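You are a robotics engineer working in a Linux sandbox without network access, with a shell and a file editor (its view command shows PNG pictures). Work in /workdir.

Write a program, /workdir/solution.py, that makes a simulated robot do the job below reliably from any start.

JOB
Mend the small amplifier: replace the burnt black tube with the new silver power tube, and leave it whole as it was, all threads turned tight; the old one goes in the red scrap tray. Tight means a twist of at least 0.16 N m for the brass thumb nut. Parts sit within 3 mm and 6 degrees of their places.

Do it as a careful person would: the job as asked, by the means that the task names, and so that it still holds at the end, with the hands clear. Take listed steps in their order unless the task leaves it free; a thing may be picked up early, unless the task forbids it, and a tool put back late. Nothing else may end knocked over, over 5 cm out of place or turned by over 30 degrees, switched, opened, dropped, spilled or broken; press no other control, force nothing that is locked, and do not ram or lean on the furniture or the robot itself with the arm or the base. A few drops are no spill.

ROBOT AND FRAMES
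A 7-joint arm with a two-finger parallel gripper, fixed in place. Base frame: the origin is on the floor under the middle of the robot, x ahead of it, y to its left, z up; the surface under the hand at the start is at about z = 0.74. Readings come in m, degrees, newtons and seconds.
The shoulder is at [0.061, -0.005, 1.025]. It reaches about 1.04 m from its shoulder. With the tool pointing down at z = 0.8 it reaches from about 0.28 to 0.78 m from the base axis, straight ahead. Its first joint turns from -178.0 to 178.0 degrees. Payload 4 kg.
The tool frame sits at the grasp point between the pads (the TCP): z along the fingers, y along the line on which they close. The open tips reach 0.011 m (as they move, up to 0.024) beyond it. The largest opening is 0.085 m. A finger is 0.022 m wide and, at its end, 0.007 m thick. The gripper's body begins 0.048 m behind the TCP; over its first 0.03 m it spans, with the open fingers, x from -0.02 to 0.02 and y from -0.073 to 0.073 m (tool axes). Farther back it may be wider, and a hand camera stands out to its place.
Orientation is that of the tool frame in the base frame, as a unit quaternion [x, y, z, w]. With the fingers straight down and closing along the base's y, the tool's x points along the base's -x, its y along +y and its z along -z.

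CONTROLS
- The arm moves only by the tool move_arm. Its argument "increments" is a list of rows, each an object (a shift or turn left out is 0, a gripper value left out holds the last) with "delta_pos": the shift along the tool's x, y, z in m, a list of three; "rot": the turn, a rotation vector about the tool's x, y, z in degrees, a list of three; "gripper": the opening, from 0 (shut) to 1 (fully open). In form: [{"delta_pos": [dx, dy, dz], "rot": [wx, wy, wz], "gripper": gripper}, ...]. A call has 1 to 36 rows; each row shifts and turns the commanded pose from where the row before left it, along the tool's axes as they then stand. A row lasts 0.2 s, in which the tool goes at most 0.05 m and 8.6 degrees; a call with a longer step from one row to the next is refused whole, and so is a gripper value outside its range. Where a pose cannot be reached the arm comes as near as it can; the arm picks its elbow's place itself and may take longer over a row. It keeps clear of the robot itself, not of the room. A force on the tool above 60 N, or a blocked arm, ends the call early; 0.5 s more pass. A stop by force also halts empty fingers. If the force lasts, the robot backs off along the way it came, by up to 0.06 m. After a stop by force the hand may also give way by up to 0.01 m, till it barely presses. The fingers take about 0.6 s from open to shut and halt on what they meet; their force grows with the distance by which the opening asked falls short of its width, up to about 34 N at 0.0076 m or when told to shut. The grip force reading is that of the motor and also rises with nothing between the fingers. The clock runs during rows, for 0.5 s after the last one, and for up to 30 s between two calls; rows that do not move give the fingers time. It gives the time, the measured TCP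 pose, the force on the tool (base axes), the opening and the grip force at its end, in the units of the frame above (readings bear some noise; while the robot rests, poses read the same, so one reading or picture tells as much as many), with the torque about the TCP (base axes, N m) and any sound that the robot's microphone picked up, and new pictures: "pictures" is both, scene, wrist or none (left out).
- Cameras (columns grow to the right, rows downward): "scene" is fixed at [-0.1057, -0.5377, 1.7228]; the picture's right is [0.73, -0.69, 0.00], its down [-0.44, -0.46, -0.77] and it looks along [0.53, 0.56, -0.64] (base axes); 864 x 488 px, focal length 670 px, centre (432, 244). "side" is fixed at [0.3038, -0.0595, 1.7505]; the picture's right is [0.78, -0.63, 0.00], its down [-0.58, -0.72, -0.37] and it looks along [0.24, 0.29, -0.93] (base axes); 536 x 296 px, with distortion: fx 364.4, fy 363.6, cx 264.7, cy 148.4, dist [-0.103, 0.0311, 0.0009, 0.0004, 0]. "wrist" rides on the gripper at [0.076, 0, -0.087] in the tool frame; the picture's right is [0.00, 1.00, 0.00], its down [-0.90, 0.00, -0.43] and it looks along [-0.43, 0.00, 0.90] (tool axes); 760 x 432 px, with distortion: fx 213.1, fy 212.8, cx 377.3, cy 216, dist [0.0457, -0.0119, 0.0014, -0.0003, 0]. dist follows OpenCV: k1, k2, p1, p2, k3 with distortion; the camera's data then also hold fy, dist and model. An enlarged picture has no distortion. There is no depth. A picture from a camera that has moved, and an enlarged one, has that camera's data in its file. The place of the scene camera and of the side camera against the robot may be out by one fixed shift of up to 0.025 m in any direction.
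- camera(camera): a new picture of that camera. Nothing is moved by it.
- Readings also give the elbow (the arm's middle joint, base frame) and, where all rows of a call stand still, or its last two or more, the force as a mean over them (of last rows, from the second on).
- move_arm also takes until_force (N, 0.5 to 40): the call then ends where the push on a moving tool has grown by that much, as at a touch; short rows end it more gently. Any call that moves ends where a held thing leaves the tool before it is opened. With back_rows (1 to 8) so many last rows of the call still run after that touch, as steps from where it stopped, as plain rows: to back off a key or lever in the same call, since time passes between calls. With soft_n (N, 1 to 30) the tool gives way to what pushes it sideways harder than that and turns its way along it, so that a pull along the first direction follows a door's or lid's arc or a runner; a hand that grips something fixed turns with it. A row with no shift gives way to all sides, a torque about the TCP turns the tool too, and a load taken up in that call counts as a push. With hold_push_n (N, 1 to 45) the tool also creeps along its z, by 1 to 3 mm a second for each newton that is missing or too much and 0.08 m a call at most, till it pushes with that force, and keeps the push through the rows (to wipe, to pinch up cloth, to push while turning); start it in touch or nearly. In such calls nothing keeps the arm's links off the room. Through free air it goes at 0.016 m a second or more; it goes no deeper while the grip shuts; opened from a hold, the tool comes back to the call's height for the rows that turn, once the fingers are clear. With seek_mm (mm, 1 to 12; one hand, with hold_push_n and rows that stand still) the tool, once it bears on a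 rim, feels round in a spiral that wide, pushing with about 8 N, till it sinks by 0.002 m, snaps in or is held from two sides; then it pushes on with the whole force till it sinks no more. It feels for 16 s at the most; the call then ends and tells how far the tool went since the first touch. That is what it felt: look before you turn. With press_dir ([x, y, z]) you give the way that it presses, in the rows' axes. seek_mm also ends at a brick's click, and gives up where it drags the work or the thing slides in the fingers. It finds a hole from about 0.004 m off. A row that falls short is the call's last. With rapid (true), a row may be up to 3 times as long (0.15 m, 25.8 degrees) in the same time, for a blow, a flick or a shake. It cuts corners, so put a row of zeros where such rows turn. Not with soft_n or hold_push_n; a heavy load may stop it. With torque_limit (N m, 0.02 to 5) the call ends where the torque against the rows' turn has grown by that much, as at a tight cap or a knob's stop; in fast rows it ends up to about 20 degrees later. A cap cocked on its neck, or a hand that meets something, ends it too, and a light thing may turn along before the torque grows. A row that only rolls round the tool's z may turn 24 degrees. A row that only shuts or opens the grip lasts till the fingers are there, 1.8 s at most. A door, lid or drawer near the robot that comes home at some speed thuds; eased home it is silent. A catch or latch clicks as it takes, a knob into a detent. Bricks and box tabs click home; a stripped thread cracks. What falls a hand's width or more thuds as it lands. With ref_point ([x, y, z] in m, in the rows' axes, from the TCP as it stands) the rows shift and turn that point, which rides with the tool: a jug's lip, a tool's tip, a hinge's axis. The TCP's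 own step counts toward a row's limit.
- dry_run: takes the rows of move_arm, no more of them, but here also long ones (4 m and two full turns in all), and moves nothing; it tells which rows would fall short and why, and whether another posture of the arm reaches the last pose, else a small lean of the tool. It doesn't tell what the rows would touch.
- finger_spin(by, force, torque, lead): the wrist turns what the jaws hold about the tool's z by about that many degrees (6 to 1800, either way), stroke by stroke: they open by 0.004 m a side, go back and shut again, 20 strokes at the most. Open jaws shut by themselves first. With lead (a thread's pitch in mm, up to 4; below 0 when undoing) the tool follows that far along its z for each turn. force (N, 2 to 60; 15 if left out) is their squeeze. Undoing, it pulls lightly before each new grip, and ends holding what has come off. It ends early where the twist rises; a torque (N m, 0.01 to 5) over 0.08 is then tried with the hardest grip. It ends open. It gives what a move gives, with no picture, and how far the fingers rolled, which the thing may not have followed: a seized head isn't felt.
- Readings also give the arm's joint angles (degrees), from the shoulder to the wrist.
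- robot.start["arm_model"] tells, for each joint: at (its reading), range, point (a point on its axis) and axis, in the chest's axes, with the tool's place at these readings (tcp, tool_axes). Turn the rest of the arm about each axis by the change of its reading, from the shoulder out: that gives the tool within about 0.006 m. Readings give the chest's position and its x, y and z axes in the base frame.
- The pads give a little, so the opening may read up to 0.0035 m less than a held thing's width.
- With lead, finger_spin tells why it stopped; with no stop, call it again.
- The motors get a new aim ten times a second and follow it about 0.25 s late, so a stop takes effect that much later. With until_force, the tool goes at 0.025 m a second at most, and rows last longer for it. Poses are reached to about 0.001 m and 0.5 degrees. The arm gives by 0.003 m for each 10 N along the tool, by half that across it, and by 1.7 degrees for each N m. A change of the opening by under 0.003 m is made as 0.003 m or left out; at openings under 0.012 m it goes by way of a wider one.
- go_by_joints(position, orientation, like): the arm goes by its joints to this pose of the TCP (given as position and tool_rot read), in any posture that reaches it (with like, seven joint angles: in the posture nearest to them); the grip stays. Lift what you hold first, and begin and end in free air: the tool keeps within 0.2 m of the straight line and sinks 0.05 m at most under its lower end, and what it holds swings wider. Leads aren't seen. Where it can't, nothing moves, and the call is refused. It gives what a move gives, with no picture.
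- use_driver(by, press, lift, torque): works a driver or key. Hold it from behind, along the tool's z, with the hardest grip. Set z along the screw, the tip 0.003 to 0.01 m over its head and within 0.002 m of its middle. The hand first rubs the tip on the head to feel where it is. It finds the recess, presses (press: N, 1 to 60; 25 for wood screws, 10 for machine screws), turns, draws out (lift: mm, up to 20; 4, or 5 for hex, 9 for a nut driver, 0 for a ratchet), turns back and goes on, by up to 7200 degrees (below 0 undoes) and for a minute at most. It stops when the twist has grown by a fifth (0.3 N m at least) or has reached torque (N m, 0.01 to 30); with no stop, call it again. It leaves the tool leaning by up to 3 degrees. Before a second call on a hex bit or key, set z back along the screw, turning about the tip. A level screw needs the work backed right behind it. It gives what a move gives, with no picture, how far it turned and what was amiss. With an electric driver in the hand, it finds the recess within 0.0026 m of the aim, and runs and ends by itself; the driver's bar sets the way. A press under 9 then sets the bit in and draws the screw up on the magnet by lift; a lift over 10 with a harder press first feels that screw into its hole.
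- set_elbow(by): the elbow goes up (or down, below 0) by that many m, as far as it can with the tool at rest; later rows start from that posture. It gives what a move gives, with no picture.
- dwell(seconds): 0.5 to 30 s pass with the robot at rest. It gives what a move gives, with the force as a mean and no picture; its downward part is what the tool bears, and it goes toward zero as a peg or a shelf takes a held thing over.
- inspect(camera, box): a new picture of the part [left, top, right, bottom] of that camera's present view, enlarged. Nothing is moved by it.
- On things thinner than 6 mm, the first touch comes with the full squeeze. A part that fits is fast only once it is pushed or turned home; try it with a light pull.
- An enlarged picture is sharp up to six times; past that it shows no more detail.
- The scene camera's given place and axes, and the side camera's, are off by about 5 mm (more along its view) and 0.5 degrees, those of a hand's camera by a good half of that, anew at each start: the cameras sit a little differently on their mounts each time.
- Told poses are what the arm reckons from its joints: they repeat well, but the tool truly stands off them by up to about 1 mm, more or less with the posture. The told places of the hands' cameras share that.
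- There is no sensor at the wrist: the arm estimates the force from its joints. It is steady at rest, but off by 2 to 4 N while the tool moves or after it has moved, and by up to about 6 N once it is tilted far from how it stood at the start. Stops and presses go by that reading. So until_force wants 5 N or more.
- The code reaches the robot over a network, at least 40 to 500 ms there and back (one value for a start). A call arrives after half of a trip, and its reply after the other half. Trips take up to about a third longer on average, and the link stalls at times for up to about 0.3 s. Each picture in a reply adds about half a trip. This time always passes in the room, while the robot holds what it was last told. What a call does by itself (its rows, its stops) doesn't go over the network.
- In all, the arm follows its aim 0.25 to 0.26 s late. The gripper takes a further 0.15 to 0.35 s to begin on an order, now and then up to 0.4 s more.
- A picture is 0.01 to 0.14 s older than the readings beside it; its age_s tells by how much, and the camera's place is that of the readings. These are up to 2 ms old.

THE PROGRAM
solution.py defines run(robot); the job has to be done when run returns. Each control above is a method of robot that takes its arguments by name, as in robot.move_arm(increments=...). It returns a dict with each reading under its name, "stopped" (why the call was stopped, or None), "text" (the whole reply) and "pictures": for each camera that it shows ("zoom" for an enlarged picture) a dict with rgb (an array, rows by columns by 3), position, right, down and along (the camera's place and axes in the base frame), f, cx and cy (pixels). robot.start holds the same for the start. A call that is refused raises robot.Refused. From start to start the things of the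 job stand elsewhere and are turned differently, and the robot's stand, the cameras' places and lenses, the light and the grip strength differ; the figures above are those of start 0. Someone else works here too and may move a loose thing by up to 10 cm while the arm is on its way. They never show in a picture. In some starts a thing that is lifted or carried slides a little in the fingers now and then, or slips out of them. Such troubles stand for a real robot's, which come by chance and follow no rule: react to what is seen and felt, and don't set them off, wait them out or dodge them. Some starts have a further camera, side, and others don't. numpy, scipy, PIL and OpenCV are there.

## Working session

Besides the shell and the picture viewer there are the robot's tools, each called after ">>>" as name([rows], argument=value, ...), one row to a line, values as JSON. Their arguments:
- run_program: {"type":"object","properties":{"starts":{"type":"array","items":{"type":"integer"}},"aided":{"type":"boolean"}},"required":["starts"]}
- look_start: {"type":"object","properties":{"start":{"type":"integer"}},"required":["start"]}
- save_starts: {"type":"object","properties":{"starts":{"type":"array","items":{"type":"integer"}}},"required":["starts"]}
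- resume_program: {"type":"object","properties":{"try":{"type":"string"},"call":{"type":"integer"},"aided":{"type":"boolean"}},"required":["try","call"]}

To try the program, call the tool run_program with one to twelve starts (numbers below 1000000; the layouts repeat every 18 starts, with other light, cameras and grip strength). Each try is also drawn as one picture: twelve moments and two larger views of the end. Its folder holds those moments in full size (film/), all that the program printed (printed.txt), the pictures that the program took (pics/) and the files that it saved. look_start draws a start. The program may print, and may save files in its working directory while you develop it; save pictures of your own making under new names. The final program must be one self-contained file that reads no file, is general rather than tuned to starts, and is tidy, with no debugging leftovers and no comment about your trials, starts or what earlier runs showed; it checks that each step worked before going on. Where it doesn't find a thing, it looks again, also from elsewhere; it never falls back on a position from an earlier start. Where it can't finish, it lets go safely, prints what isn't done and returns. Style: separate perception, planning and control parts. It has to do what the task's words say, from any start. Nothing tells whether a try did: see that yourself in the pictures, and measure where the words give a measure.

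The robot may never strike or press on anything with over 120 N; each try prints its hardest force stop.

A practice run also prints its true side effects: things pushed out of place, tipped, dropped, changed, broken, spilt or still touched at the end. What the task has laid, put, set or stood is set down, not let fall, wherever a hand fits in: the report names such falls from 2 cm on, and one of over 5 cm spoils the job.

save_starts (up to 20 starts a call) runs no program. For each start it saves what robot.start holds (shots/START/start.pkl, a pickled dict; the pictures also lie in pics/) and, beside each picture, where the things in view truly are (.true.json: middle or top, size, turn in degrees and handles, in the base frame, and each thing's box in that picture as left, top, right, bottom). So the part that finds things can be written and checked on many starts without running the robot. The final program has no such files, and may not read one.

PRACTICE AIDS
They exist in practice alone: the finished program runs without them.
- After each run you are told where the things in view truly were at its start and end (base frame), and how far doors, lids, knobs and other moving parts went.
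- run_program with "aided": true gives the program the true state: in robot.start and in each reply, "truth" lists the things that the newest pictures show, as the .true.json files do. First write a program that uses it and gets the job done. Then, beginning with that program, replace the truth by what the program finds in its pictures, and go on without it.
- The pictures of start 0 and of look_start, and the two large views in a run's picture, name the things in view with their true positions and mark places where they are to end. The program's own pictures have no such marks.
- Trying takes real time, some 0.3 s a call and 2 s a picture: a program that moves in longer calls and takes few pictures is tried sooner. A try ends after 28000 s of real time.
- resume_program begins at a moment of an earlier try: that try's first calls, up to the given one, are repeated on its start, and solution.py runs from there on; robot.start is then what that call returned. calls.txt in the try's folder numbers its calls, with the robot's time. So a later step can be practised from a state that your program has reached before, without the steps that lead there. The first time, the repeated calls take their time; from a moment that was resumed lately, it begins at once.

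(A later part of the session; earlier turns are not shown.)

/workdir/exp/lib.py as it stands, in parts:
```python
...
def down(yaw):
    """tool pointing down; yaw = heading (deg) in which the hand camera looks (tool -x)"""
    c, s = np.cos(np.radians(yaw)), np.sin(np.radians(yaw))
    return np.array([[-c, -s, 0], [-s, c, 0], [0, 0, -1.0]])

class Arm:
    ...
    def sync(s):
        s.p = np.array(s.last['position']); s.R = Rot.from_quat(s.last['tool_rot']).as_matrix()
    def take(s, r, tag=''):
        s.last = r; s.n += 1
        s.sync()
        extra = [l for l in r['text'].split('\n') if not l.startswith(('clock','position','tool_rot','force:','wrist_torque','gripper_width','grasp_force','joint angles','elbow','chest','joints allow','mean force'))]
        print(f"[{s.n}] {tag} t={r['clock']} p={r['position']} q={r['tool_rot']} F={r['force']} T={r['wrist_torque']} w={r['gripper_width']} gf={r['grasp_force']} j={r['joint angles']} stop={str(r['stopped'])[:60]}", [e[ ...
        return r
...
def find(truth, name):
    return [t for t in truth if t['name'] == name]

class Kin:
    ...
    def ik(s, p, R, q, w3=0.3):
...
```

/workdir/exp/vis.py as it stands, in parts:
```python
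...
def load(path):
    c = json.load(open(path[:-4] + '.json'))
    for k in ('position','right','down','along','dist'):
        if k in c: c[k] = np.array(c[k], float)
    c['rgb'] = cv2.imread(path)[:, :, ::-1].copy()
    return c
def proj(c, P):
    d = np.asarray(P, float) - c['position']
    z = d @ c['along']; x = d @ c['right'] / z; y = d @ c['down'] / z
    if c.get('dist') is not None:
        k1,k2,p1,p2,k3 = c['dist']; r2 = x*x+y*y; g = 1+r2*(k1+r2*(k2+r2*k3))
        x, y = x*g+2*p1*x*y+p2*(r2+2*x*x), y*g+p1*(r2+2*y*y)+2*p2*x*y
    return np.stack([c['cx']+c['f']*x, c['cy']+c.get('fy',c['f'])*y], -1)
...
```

```bash
cd /workdir; python3 -c "
import pickle, numpy as np
for i in range(18):
    s=pickle.load(open(f'shots/{i}/start.pkl','rb'))
    p=s['pictures']
    print(i,s['position'],s['joint angles'],s['elbow'], 'wf',p['wrist']['f'],'scene',p['scene']['position'],p['scene']['f'])
"; for s in 7 4 5; do head -3 runs/007_start$s/printed.txt | cut -c1-250; done
```

```text
0 [0.3902, 0.2054, 1.1219] [6.0, 12.8, -33.3, 80.3, 7.0, 89.0, 141.1] [0.15, 0.0032, 1.4358] wf 213.1 scene [-0.1057 -0.5377  1.7228] 670.4
1 [0.1136, 0.3589, 1.0932] [80.9, 6.9, -0.4, 90.3, 0.0, 82.7, 98.7] [0.073, 0.0488, 1.4419] wf 213.1 scene [ 0.8038 -0.2678  1.4361] 562.6
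2 [0.4192, 0.1895, 1.0865] [-3.0, 17.3, -42.4, 83.2, 11.7, 83.9, 140.7] [0.181, -0.013, 1.428] wf 213.1 scene [ 0.0934 -0.6137  1.805 ] 670.4
3 [0.3762, -0.0001, 1.1774] [107.9, -26.5, 70.1, 83.3, 25.6, 104.8, 147.0] [0.125, -0.1699, 1.404] wf 213.1 scene [-0.0724  0.3487  1.5589] 670.4
4 [0.376, -0.0161, 1.141] [108.9, -33.9, 66.0, 90.3, 31.5, 102.8, 140.7] [0.1431, -0.2138, 1.3771] wf 213.1 scene [0.7543 0.1067 1.5469] 670.4
5 [0.1292, 0.3537, 1.1318] [78.4, 6.2, -0.4, 84.1, 0.1, 89.6, 101.3] [0.0741, 0.0441, 1.443] wf 213.1 scene [ 0.5591 -0.426   1.8389] 670.4
6 [0.3759, 0.0273, 1.1409] [-109.7, -29.9, -69.7, 87.3, -28.4, 102.1, -143.7] [0.1232, 0.2052, 1.3871] wf 213.1 scene [-0.0037 -0.8908  1.6795] 670.4
7 [0.3769, -0.0113, 1.125] [-114.1, -26.9, -73.1, 90.3, -25.9, 97.1, -140.5] [0.1307, 0.183, 1.397] wf 213.1 scene [ 0.3462 -0.6485  1.5193] 623.4
8 [0.3071, -0.3421, 1.084] [-51.2, 15.1, 4.3, 81.8, -1.1, 83.2, -124.6] [0.125, -0.0888, 1.4309] wf 213.1 scene [0.0947 0.5294 1.732 ] 670.4
9 [0.412, 0.1637, 1.0923] [-5.3, 13.9, -39.0, 85.3, 8.7, 83.9, 146.2] [0.156, -0.0161, 1.434] wf 213.1 scene [0.2281 0.4706 1.4777] 670.4
10 [0.3005, -0.2257, 1.1887] [-25.5, 2.3, 19.1, 78.1, -0.8, 99.7, -135.6] [0.0752, -0.013, 1.445] wf 213.1 scene [ 0.3275 -0.6376  1.583 ] 596.4
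11 [0.3817, -0.1814, 1.1683] [-2.4, 7.9, 33.0, 76.6, -4.3, 96.7, -145.3] [0.1212, -0.009, 1.4409] wf 213.1 scene [-0.3114 -0.6084  1.4132] 521.2
12 [0.3625, 0.1015, 1.1613] [124.2, -24.5, 72.6, 86.1, 23.7, 100.6, 131.3] [0.1631, -0.1342, 1.4098] wf 213.1 scene [0.2145 0.4314 1.4963] 670.4
13 [0.0232, -0.3756, 1.1457] [-75.1, 8.6, 25.3, 79.5, -3.7, 92.7, -80.0] [0.071, -0.065, 1.4401] wf 213.1 scene [0.6383 0.0281 1.558 ] 670.4
14 [0.2343, -0.2946, 1.1169] [-56.8, 3.7, 3.1, 89.6, -0.1, 86.6, -120.1] [0.0712, -0.026, 1.4449] wf 213.1 scene [-0.0453 -0.598   1.6269] 635.2
15 [0.4457, -0.3107, 1.0837] [-30.0, 25.5, 15.2, 67.1, -6.5, 88.1, -135.8] [0.215, -0.0959, 1.404] wf 213.1 scene [0.3553 0.41   1.5348] 670.4
16 [0.3063, -0.3429, 1.0965] [-39.9, 15.1, 19.9, 80.2, -5.1, 85.6, -120.4] [0.1419, -0.0759, 1.4312] wf 213.1 scene [0.3627 0.3495 1.6122] 670.4
17 [0.3591, -0.2966, 1.1186] [-28.7, 14.8, 22.4, 76.6, -5.7, 89.5, -129.4] [0.1538, -0.0579, 1.4309] wf 213.1 scene [0.2981 0.4688 1.5397] 670.4
t=2.7 cmd=[  0.   0. 157.] err=[-65.6  35.7  39.7] deg=[-0.25  0.08 28.66] F=[0.2, 1.7, 0.5] T=[-0.29, 0.05, 0.05] j=[-155.2, -63.4, -64.6, 78.4, -65.7, 117.6, -175.5] 
t=3.6 cmd=[  0.   0. 117.] err=[-65.8  35.4  39.7] deg=[-0.08  0.08 28.82] F=[2.3, -1.7, -0.7] T=[0.18, 0.29, 0.01] j=[-152.9, -63.4, -70.8, 83.7, -63.8, 109.8, -175.4] 
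t=5.0 cmd=[  0.   0. 117.] err=[-65.8  35.4  39.8] deg=[-0.25  0.08 28.82] F=[2.4, -1.1, -0.4] T=[0.13, 0.3, 0.05] j=[-152.8, -63.5, -70.7, 83.8, -63.9, 109.8, -175.4] 
t=4.3 cmd=[  0.   0. 157.] err=[ 0.2 -0.1 -1.2] deg=[ 0.06  0.15 -0.08] F=[0.2, 1.0, -0.2] T=[-0.28, 0.2, -0.03] j=[122.4, -57.6, 123.7, 36.1, 45.4, 99.3, 72.8] 
t=5.4 cmd=[  0.   0. 117.] err=[ 0.1 -0.5 -0.3] deg=[-0.09  0.21 -0.08] F=[-0.1, 1.5, 0.2] T=[-0.33, 0.16, -0.02] j=[119.8, -58.8, 123.1, 43.4, 45.9, 93.3, 69.9] 
t=6.9 cmd=[  0.   0. 117.] err=[ 0.1 -0.2  0. ] deg=[-0.04  0.11 -0.08] F=[-0.3, 1.6, -0.1] T=[-0.33, 0.14, -0.03] j=[119.8, -58.8, 123.1, 43.5, 45.9, 93.3, 69.9] 
t=3.3 cmd=[  0.   0. 157.] err=[-0.7  0.1  1.2] deg=[-0.11  0.04 -0.03] F=[0.7, -2.3, -0.5] T=[0.39, -0.08, 0.11] j=[51.4, 27.1, 16.2, 80.0, -7.5, 74.1, 100.1] 
t=5.3 cmd=[  0.   0. 117.] err=[0.4 0.1 1.3] deg=[-0.11  0.04 -0.03] F=[1.5, -1.1, 1.8] T=[0.14, 0.27, 0.02] j=[52.1, 29.2, 17.3, 84.5, -8.9, 67.8, 101.4] 
t=6.9 cmd=[  0.   0. 117.] err=[0.4 0.2 1.2] deg=[-0.11  0.04 -0.03] F=[1.5, -1.1, 1.7] T=[0.13, 0.27, 0.02] j=[52.1, 29.2, 17.3, 84.5, -8.9, 67.8, 101.4] 
```

View /workdir/tmp/scene_b.jpg

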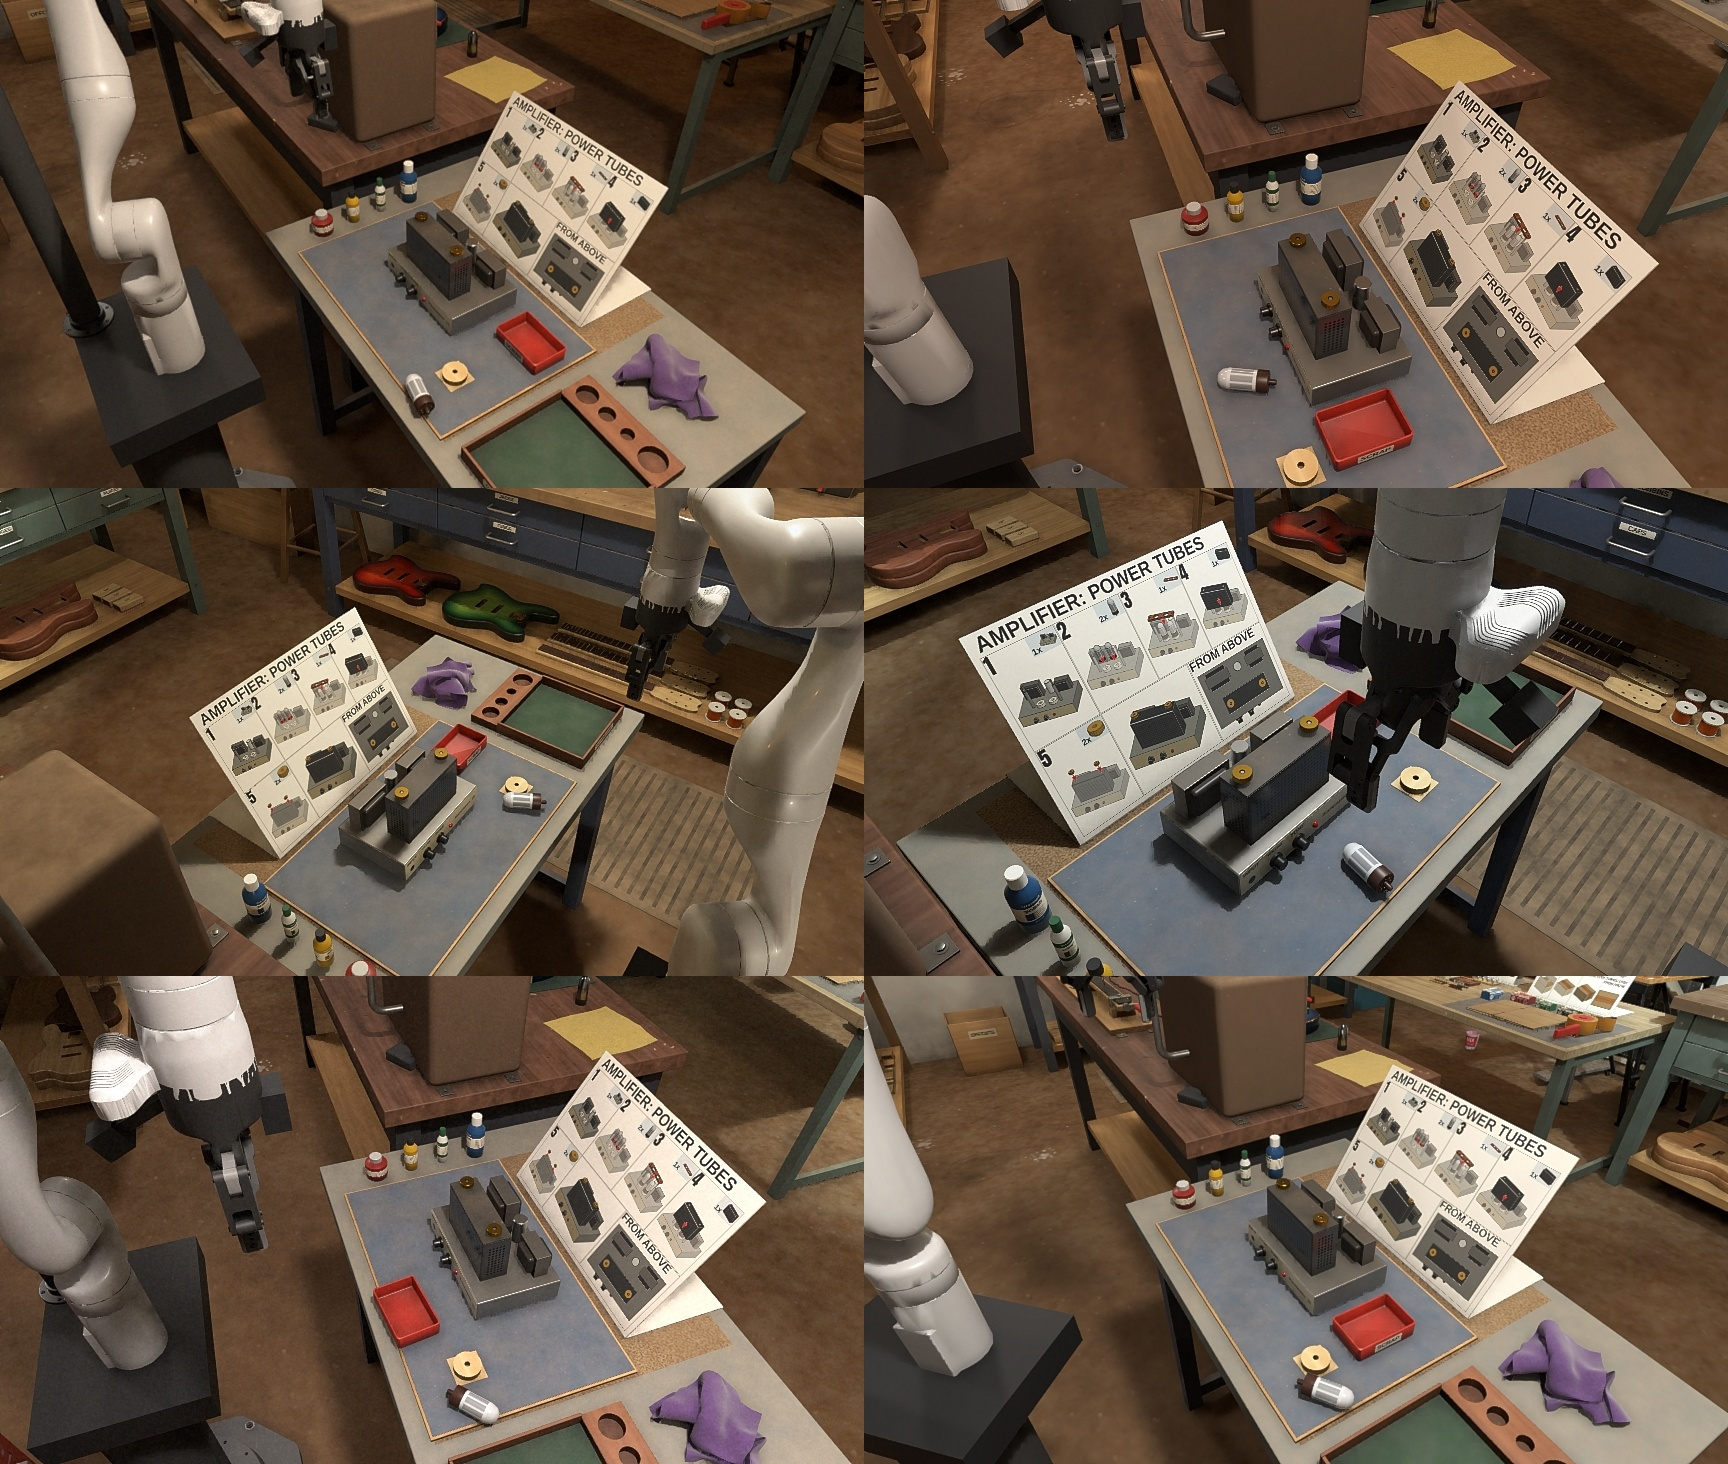

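```bash
cd /workdir; python3 - <<'EOF'
import sys, pickle; sys.path.insert(0,'exp')
from vis import *
from scipy.spatial.transform import Rotation as Rot
out=[]
for st,ax in ((10,0),(9,0),(4,1),(3,1)):
    s=pickle.load(open(f'shots/{st}/start.pkl','rb')); c=s['pictures']['scene']
    p=np.array(s['position']); R=Rot.from_quat(s['tool_rot']).as_matrix()
    res=0.0006
    a=np.arange(-0.13,0.13,res); z=np.arange(-0.25,0.04,res)
    P=p+a[None,:,None]*R[:,ax]+z[:,None,None]*R[:,2]
    uv=proj(c,P).astype(np.float32)
    im=cv2.remap(c['rgb'],uv[...,0],uv[...,1],cv2.INTER_CUBIC)[:,:,::-1].copy()
    im=(255*(im/255.)**0.6).astype(np.uint8)
    for x in range(-120,130,20):
        q=int((x/1000+0.13)/res); im[::4,q]=(0,255,0); cv2.putText(im,str(x),(q,10),0,0.3,(0,255,255))
    for x in range(-240,40,20):
        q=int((x/1000+0.25)/res); im[q,::4]=(0,255,0); cv2.putText(im,str(x),(0,q),0,0.3,(0,255,255))
    print(st, np.round(R.T@(c['position']-p),2))
    out.append(im)
cv2.imwrite('tmp/m.jpg',np.hstack(out))
EOF
```

```text
10 [-0.03 -0.41 -0.39]
9 [ 0.18  0.31 -0.39]
4 [-0.38  0.12 -0.41]
3 [ 0.45  0.35 -0.38]
```

View /workdir/tmp/m.jpg

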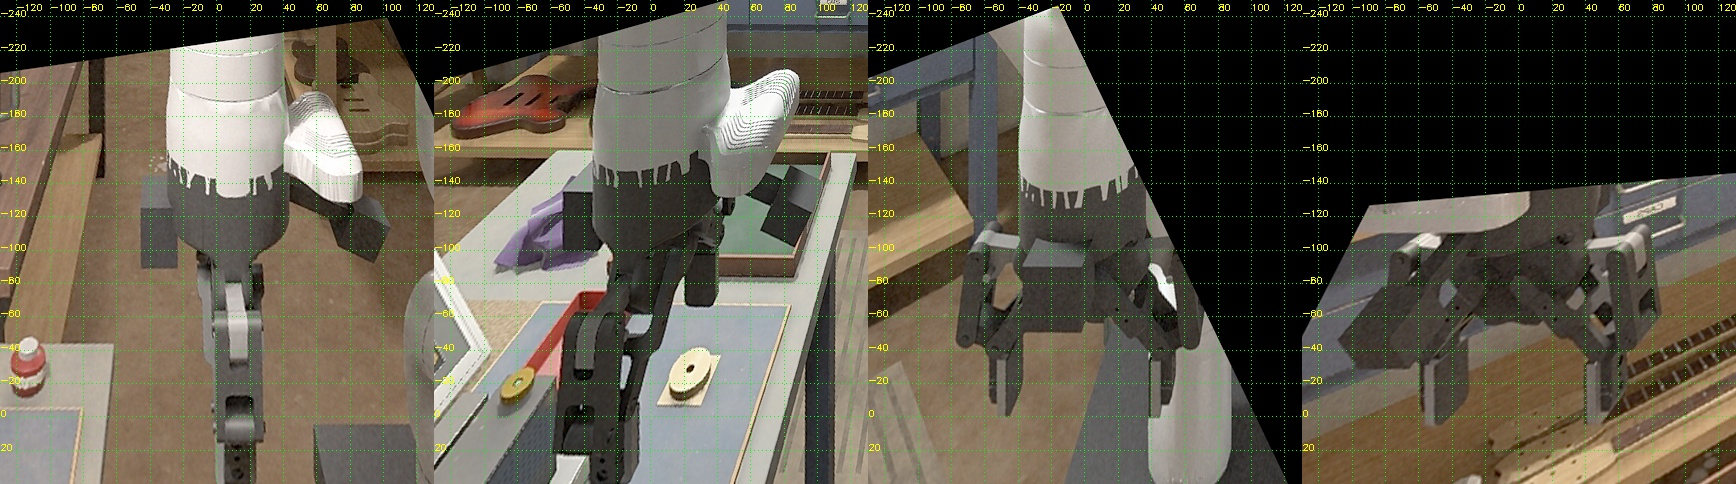

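```bash
cd /workdir; df -h . | tail -1; cat > exp/e6.py <<'EOF'
def run(robot):
    import io, contextlib
    a = Arm(robot); T = robot.start['truth']; K = Kin(robot.start)
    cage = find(T, 'tube cage')[0]; C = np.array(cage['centre']); yaw = cage['yaw'] + 90
    N = [np.array(t['centre']) for t in find(T, 'brass thumb nut')]
    R = down(yaw - 180); p = np.array([C[0], C[1], 1.0])
    az = np.arctan2(C[1], C[0])
    q, e = K.ik(p, R, [az, 0.6, 0, 1.3, 0, 1.2, 0])
    r = robot.go_by_joints(position=p.tolist(), orientation=Rot.from_matrix(R).as_quat().tolist(), like=np.degrees(q).tolist())
    a.take(r, 'joints')
    def nut(i):
        r = robot.camera(camera='wrist')
        t = min(find(r['truth'], 'brass thumb nut'), key=lambda t: np.linalg.norm(np.array(t['centre']) - N[i]))
        return t['centre'][2], t['yaw'], t['tilt']
    def turn(d, n=1, **kw):
        r = robot.move_arm(increments=[{'rot': [0, 0, d / n]}] * n, **kw); a.last = r; a.sync()
        h = np.degrees(np.arctan2(-a.R[1, 0], -a.R[0, 0])) % 360
        return f"{h:.1f}:{r['wrist_torque'][2]}" + (' STOP' if r['stopped'] else '') + (' ' + r['heard'] if 'heard' in r else '')
    def quiet(f, *x, **k):
        with contextlib.redirect_stdout(io.StringIO()): return f(*x, **k)
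    n = N[0]
    quiet(a.go, [n[0], n[1], 0.95], R, grip=0.035); quiet(a.go, [n[0], n[1], 0.935], R)
    print('free', [turn(d) for d in (-3, -3, -3, 3, 3, 3)])
    quiet(a.go, [n[0], n[1], 0.9155], R); quiet(a.jaw, 0)
    print('undo', [turn(-2) for _ in range(8)], nut(0))
    print('undo', [turn(-8) for _ in range(5)], nut(0))
    print('do', [turn(8) for _ in range(4)], nut(0))
    for k in range(5):
        print('do', [turn(3) for _ in range(5)], nut(0), a.last['gripper_width'])
    quiet(a.jaw, 0.035); print('open', a.last['wrist_torque'], nut(0))
    quiet(a.go, [n[0], n[1], 0.95], R)
    n = N[1]
    quiet(a.go, [n[0], n[1], 0.95], R); quiet(a.go, [n[0], n[1], 0.9155], R, step=0.02); quiet(a.jaw, 0)
    print('undo', turn(-90, 6), nut(1))
    print('limit', turn(120, 30, torque_limit=0.25), nut(1))
    print('undo', turn(-90, 6), nut(1))
    r = robot.finger_spin(by=360, force=30, torque=0.25, lead=1.0); a.take(r, 'spin'); print(r['stopped'], nut(1))
    quiet(a.go, [n[0], n[1], 0.95])
    r = robot.move_arm(increments=[{'delta_pos': [0, 0, 0.003]}] * 20, until_force=6, **{})
    quiet(a.go, [C[0], C[1], 0.95])
EOF
sed -i 's/^    r = robot.move_arm(increments=\[{.delta_pos.: \[0, 0, 0.003\]}\] \* 20.*$/    quiet(a.go, [C[0], C[1], 0.95], grip=0.02); r = quiet(a.go, [C[0], C[1], 0.90], step=0.002, until_force=6); print(r["text"])/' exp/e6.py; cat exp/lib.py exp/e6.py > solution.py
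```

```text
/dev/vda        252G  1.5G   80G   2% /
```

>>> run_program(starts=[7,3], aided=true)

```text
start 7: the program ran to its end; ended at 91 s after 79 calls; force stops 0; side effects: none; picture: runs/008_start7/film.png
truly, at the start (base frame, m): tube cage middle [0.583, -0.125, 0.843], turned -90.0 degrees; silver power tube middle [0.468, -0.174, 0.763], turned 153.0 degrees; brass thumb nut middle [0.583, -0.067, 0.895], turned -90.0 degrees; brass thumb nut middle [0.583, -0.183, 0.895], turned -90.0 degrees; scrap top [0.587, -0.298, 0.751], turned 0.0 degrees; fret wax bottle middle [0.483, 0.175, 0.766], turned -90.0 degrees; amplifier chassis middle [0.605, -0.125, 0.823], turned -90.0 degrees; fretboard oil bottle middle [0.558, 0.175, 0.78], turned -90.0 degrees; blue job board middle [0.573, -0.135, 0.75], turned -90.0 degrees
truly, at the end (base frame, m): tube cage middle [0.583, -0.125, 0.843], turned -90.0 degrees; silver power tube middle [0.465, -0.179, 0.763], turned -122.0 degrees; brass thumb nut middle [0.583, -0.067, 0.895], turned -118.0 degrees; brass thumb nut middle [0.583, -0.183, 0.895], turned -116.0 degrees; scrap top [0.587, -0.298, 0.751], turned 0.0 degrees; amplifier chassis middle [0.605, -0.125, 0.823], turned -90.0 degrees; blue job board middle [0.573, -0.135, 0.75], turned -90.0 degrees; red scrap tray middle [0.587, -0.298, 0.762], turned 0.0 degrees; amplifier leaflet middle [0.853, -0.135, 0.873], turned -90.0 degrees; fretboard oil bottle middle [0.558, 0.175, 0.78], turned -90.0 degrees; string cleaner bottle middle [0.628, 0.175, 0.782], turned -90.0 degrees; guitar polish bottle middle [0.703, 0.175, 0.79], turned -90.0 degrees; fret wax bottle middle [0.483, 0.175, 0.766], turned -90.0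 degrees
[1] joints t=8.6 p=[0.5833, -0.1251, 0.9998] q=[1.0, -0.003, 0.001, -0.001] F=[0.8, -0.8, 0.9] T=[0.06, -0.02, 0.06] w=0.0851 gf=0.2 j=[-13.9, 33.3, -0.4, 69.1, 0.1, 77.6, 13.2] stop=None []
free ['182.6:0.16', '186.0:0.05', '188.6:0.07', '185.7:0.01', '182.7:0.01', '180.0:0.14']
undo ['181.5:-0.02', '183.7:-0.09', '186.0:-0.09', '187.6:-0.02', '189.8:-0.04', '191.5:-0.12', '193.6:0.01', '196.0:-0.03'] (0.895, -74.0, 0)
undo ['203.5:0.02', '211.6:0.1', '219.6:0.02', '227.9:0.01', '235.5:-0.03'] (0.895, -35.0, 0)
do ['227.9:-0.07', '220.0:-0.04', '211.9:0.11', '203.8:0.12'] (0.895, -66.0, 0)
do ['201.0:-0.02', '197.8:0.02', '194.8:0.03', '191.7:0.01', '188.9:0.08'] (0.895, -81.0, 0) 0.0239
do ['185.7:0.1', '183.0:0.04', '179.9:0.15', '176.8:0.22', '173.9:0.1'] (0.895, -96.0, 0) 0.0239
do ['170.9:0.11', '167.9:0.25', '165.2:0.08', '162.1:0.22', '158.8:0.2'] (0.895, -106.0, 0) 0.0236
do ['156.0:0.16', '153.1:0.12', '149.9:0.22', '147.3:0.31', '144.3:0.29'] (0.895, -110.0, 0) 0.0232
do ['141.4:0.27', '138.3:0.3', '135.5:0.3', '132.6:0.47', '129.4:0.3'] (0.895, -118.0, 0) 0.0236
open [0.02, 0.29, -0.04] (0.895, -118.0, 0)
undo 269.8:0.04 (0.895, 0.0, 0)
limit 158.0:-0.22 STOP (0.895, -106.0, 0)
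undo 248.4:0.04 (0.895, -16.0, 0)
[11] spin t=82.8 p=[0.5836, -0.1831, 0.915] q=[0.988, 0.156, 0.0, 0.0] F=[0.2, -0.7, -0.7] T=[0.05, -0.14, 0.09] w=0.0364 gf=0.0 j=[-46.0, 51.8, -57.7, 72.9, 42.9, 77.3, 8.0] stop=the twist at the wrist rose to the torque asked for ['fingers rolled: 96.0', 'strokes: 3']
the twist at the wrist rose to the torque asked for (0.895, -116.0, 0)
clock: 90.0
position: [0.5833, -0.125, 0.9132]
tool_rot: [0.988, 0.156, 0.0, 0.0]
force: [0.9, 0.0, 1.5]
wrist_torque: [0.06, 0.06, -0.01]
gripper_width: 0.0203
grasp_force: 0.0
joint angles: [-41.5, 49.8, -57.2, 77.1, 41.7, 75.0, 1.3]
elbow: [0.2931, -0.2169, 1.3001]
joints allow a turn about the tool's z of: [250.0, -190.0]
chest position: [-0.0001, -0.0, 1.0248]
chest axes: [[1.0, 0.0, 0.0], [0.0, 1.0, 0.0], [0.0, 0.0, 1.0]]
stopped in row 21: the force on the tool changed by as much as was asked; the commanded pose now lies on the row's line, as far along as the tool got

start 3: the program ran to its end; ended at 94 s after 79 calls; force stops 0; side effects: none; picture: runs/008_start3/film.png
truly, at the start (base frame, m): tube cage middle [0.465, 0.359, 0.843], turned -45.0 degrees; silver power tube middle [0.435, 0.152, 0.761], turned -36.0 degrees; brass thumb nut middle [0.424, 0.4, 0.895], turned -45.0 degrees; brass thumb nut middle [0.506, 0.318, 0.895], turned -45.0 degrees; scrap top [0.656, 0.253, 0.751], turned -45.0 degrees
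truly, at the end (base frame, m): tube cage middle [0.465, 0.359, 0.843], turned -45.0 degrees; silver power tube middle [0.435, 0.152, 0.761], turned -36.0 degrees; brass thumb nut middle [0.424, 0.4, 0.895], turned -75.0 degrees; brass thumb nut middle [0.506, 0.318, 0.895], turned -69.0 degrees; scrap top [0.656, 0.253, 0.751], turned -45.0 degrees; amplifier chassis middle [0.481, 0.375, 0.823], turned -45.0 degrees; blue job board middle [0.465, 0.345, 0.75], turned -45.0 degrees; amplifier leaflet middle [0.663, 0.543, 0.873], turned -45.0 degrees; red scrap tray middle [0.656, 0.253, 0.762], turned -45.0 degrees; fretboard oil bottle middle [0.235, 0.554, 0.78], turned -45.0 degrees; string cleaner bottle middle [0.285, 0.603, 0.782], turned -45.0 degrees; guitar polish bottle middle [0.338, 0.656, 0.79], turned -45.0 degrees; fret wax bottle middle [0.182, 0.501, 0.766], turned -45.0 degrees
[1] joints t=8.2 p=[0.465, 0.3586, 0.9998] q=[0.924, 0.383, -0.002, 0.001] F=[-0.2, 0.0, -0.7] T=[0.1, -0.03, -0.1] w=0.0852 gf=0.0 j=[41.4, 33.8, 0.0, 68.1, 0.0, 78.2, 3.7] stop=None []
free ['228.1:0.0', '231.1:-0.1', '233.9:-0.16', '230.8:-0.08', '228.2:0.0', '224.9:0.0']
undo ['227.0:-0.06', '229.0:-0.13', '230.8:-0.15', '232.8:-0.1', '234.8:-0.14', '236.8:-0.1', '238.9:-0.1', '240.7:-0.08'] (0.895, -29.0, 0)
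undo ['249.2:-0.06', '257.1:-0.05', '264.9:0.01', '272.9:0.0', '280.9:-0.19'] (0.895, 11.0, 0)
do ['273.2:-0.09', '265.1:-0.08', '257.0:-0.1', '249.0:0.0'] (0.895, -21.0, 0)
do ['246.2:-0.01', '243.3:-0.07', '240.1:-0.13', '237.1:-0.06', '234.1:0.03'] (0.895, -36.0, 0) 0.024
do ['231.2:0.02', '228.2:0.01', '225.4:0.06', '222.1:0.08', '219.2:0.05'] (0.895, -51.0, 0) 0.024
do ['216.4:0.16', '213.4:0.23', '210.3:0.14', '207.3:0.09', '204.4:0.04'] (0.895, -62.0, 0) 0.024
do ['201.4:0.07', '198.2:0.08', '195.2:0.12', '192.5:0.21', '189.3:0.29'] (0.895, -65.0, 0) 0.0232
do ['186.5:0.44', '183.6:0.33', '180.7:0.4', '177.7:0.43', '174.5:0.23'] (0.895, -75.0, 0) 0.0236
open [0.15, -0.18, -0.09] (0.895, -75.0, 0)
undo 315.2:0.11 (0.895, 45.0, 0)
limit 195.2:0.22 (0.895, -64.0, 0)
undo 285.1:-0.08 (0.895, 27.0, 0)
[11] spin t=86.0 p=[0.5064, 0.3186, 0.9153] q=[0.838, 0.545, 0.002, 0.002] F=[-0.4, -0.4, -1.2] T=[-0.01, -0.11, -0.01] w=0.0352 gf=0.0 j=[7.7, 51.7, -59.6, 74.7, 44.2, 77.1, -0.1] stop=the twist at the wrist rose to the torque asked for ['fingers rolled: 97.0', 'strokes: 3']
the twist at the wrist rose to the torque asked for (0.895, -69.0, 0)
clock: 93.3
position: [0.4648, 0.3586, 0.9131]
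tool_rot: [0.838, 0.546, 0.003, 0.001]
force: [-0.4, -1.7, 1.6]
wrist_torque: [0.21, -0.1, 0.15]
gripper_width: 0.0204
grasp_force: 0.1
joint angles: [13.3, 50.6, -58.7, 76.8, 43.3, 75.6, -6.3]
elbow: [0.3752, 0.0659, 1.2958]
joints allow a turn about the tool's z of: [240.0, -200.0]
chest position: [-0.0001, -0.0001, 1.0249]
chest axes: [[1.0, 0.0, 0.0], [0.0, 1.0, 0.0], [0.0, 0.0, 1.0]]
stopped in row 21: the force on the tool changed by as much as was asked; the commanded pose now lies on the row's line, as far along as the tool got
```

```bash
cd /workdir; for s in 7 3; do head -17 runs/008_start$s/printed.txt | cut -c1-420; done
```

```text
[1] joints t=8.6 p=[0.5833, -0.1251, 0.9998] q=[1.0, -0.003, 0.001, -0.001] F=[0.8, -0.8, 0.9] T=[0.06, -0.02, 0.06] w=0.0851 gf=0.2 j=[-13.9, 33.3, -0.4, 69.1, 0.1, 77.6, 13.2] stop=None []
free ['182.6:0.16', '186.0:0.05', '188.6:0.07', '185.7:0.01', '182.7:0.01', '180.0:0.14']
undo ['181.5:-0.02', '183.7:-0.09', '186.0:-0.09', '187.6:-0.02', '189.8:-0.04', '191.5:-0.12', '193.6:0.01', '196.0:-0.03'] (0.895, -74.0, 0)
undo ['203.5:0.02', '211.6:0.1', '219.6:0.02', '227.9:0.01', '235.5:-0.03'] (0.895, -35.0, 0)
do ['227.9:-0.07', '220.0:-0.04', '211.9:0.11', '203.8:0.12'] (0.895, -66.0, 0)
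do ['201.0:-0.02', '197.8:0.02', '194.8:0.03', '191.7:0.01', '188.9:0.08'] (0.895, -81.0, 0) 0.0239
do ['185.7:0.1', '183.0:0.04', '179.9:0.15', '176.8:0.22', '173.9:0.1'] (0.895, -96.0, 0) 0.0239
do ['170.9:0.11', '167.9:0.25', '165.2:0.08', '162.1:0.22', '158.8:0.2'] (0.895, -106.0, 0) 0.0236
do ['156.0:0.16', '153.1:0.12', '149.9:0.22', '147.3:0.31', '144.3:0.29'] (0.895, -110.0, 0) 0.0232
do ['141.4:0.27', '138.3:0.3', '135.5:0.3', '132.6:0.47', '129.4:0.3'] (0.895, -118.0, 0) 0.0236
open [0.02, 0.29, -0.04] (0.895, -118.0, 0)
undo 269.8:0.04 (0.895, 0.0, 0)
limit 158.0:-0.22 STOP (0.895, -106.0, 0)
undo 248.4:0.04 (0.895, -16.0, 0)
[11] spin t=82.8 p=[0.5836, -0.1831, 0.915] q=[0.988, 0.156, 0.0, 0.0] F=[0.2, -0.7, -0.7] T=[0.05, -0.14, 0.09] w=0.0364 gf=0.0 j=[-46.0, 51.8, -57.7, 72.9, 42.9, 77.3, 8.0] stop=the twist at the wrist rose to the torque asked for ['fingers rolled: 96.0', 'strokes: 3']
the twist at the wrist rose to the torque asked for (0.895, -116.0, 0)
clock: 90.0
[1] joints t=8.2 p=[0.465, 0.3586, 0.9998] q=[0.924, 0.383, -0.002, 0.001] F=[-0.2, 0.0, -0.7] T=[0.1, -0.03, -0.1] w=0.0852 gf=0.0 j=[41.4, 33.8, 0.0, 68.1, 0.0, 78.2, 3.7] stop=None []
free ['228.1:0.0', '231.1:-0.1', '233.9:-0.16', '230.8:-0.08', '228.2:0.0', '224.9:0.0']
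undo ['227.0:-0.06', '229.0:-0.13', '230.8:-0.15', '232.8:-0.1', '234.8:-0.14', '236.8:-0.1', '238.9:-0.1', '240.7:-0.08'] (0.895, -29.0, 0)
undo ['249.2:-0.06', '257.1:-0.05', '264.9:0.01', '272.9:0.0', '280.9:-0.19'] (0.895, 11.0, 0)
do ['273.2:-0.09', '265.1:-0.08', '257.0:-0.1', '249.0:0.0'] (0.895, -21.0, 0)
do ['246.2:-0.01', '243.3:-0.07', '240.1:-0.13', '237.1:-0.06', '234.1:0.03'] (0.895, -36.0, 0) 0.024
do ['231.2:0.02', '228.2:0.01', '225.4:0.06', '222.1:0.08', '219.2:0.05'] (0.895, -51.0, 0) 0.024
do ['216.4:0.16', '213.4:0.23', '210.3:0.14', '207.3:0.09', '204.4:0.04'] (0.895, -62.0, 0) 0.024
do ['201.4:0.07', '198.2:0.08', '195.2:0.12', '192.5:0.21', '189.3:0.29'] (0.895, -65.0, 0) 0.0232
do ['186.5:0.44', '183.6:0.33', '180.7:0.4', '177.7:0.43', '174.5:0.23'] (0.895, -75.0, 0) 0.0236
open [0.15, -0.18, -0.09] (0.895, -75.0, 0)
undo 315.2:0.11 (0.895, 45.0, 0)
limit 195.2:0.22 (0.895, -64.0, 0)
undo 285.1:-0.08 (0.895, 27.0, 0)
[11] spin t=86.0 p=[0.5064, 0.3186, 0.9153] q=[0.838, 0.545, 0.002, 0.002] F=[-0.4, -0.4, -1.2] T=[-0.01, -0.11, -0.01] w=0.0352 gf=0.0 j=[7.7, 51.7, -59.6, 74.7, 44.2, 77.1, -0.1] stop=the twist at the wrist rose to the torque asked for ['fingers rolled: 97.0', 'strokes: 3']
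the twist at the wrist rose to the torque asked for (0.895, -69.0, 0)
clock: 93.3
```

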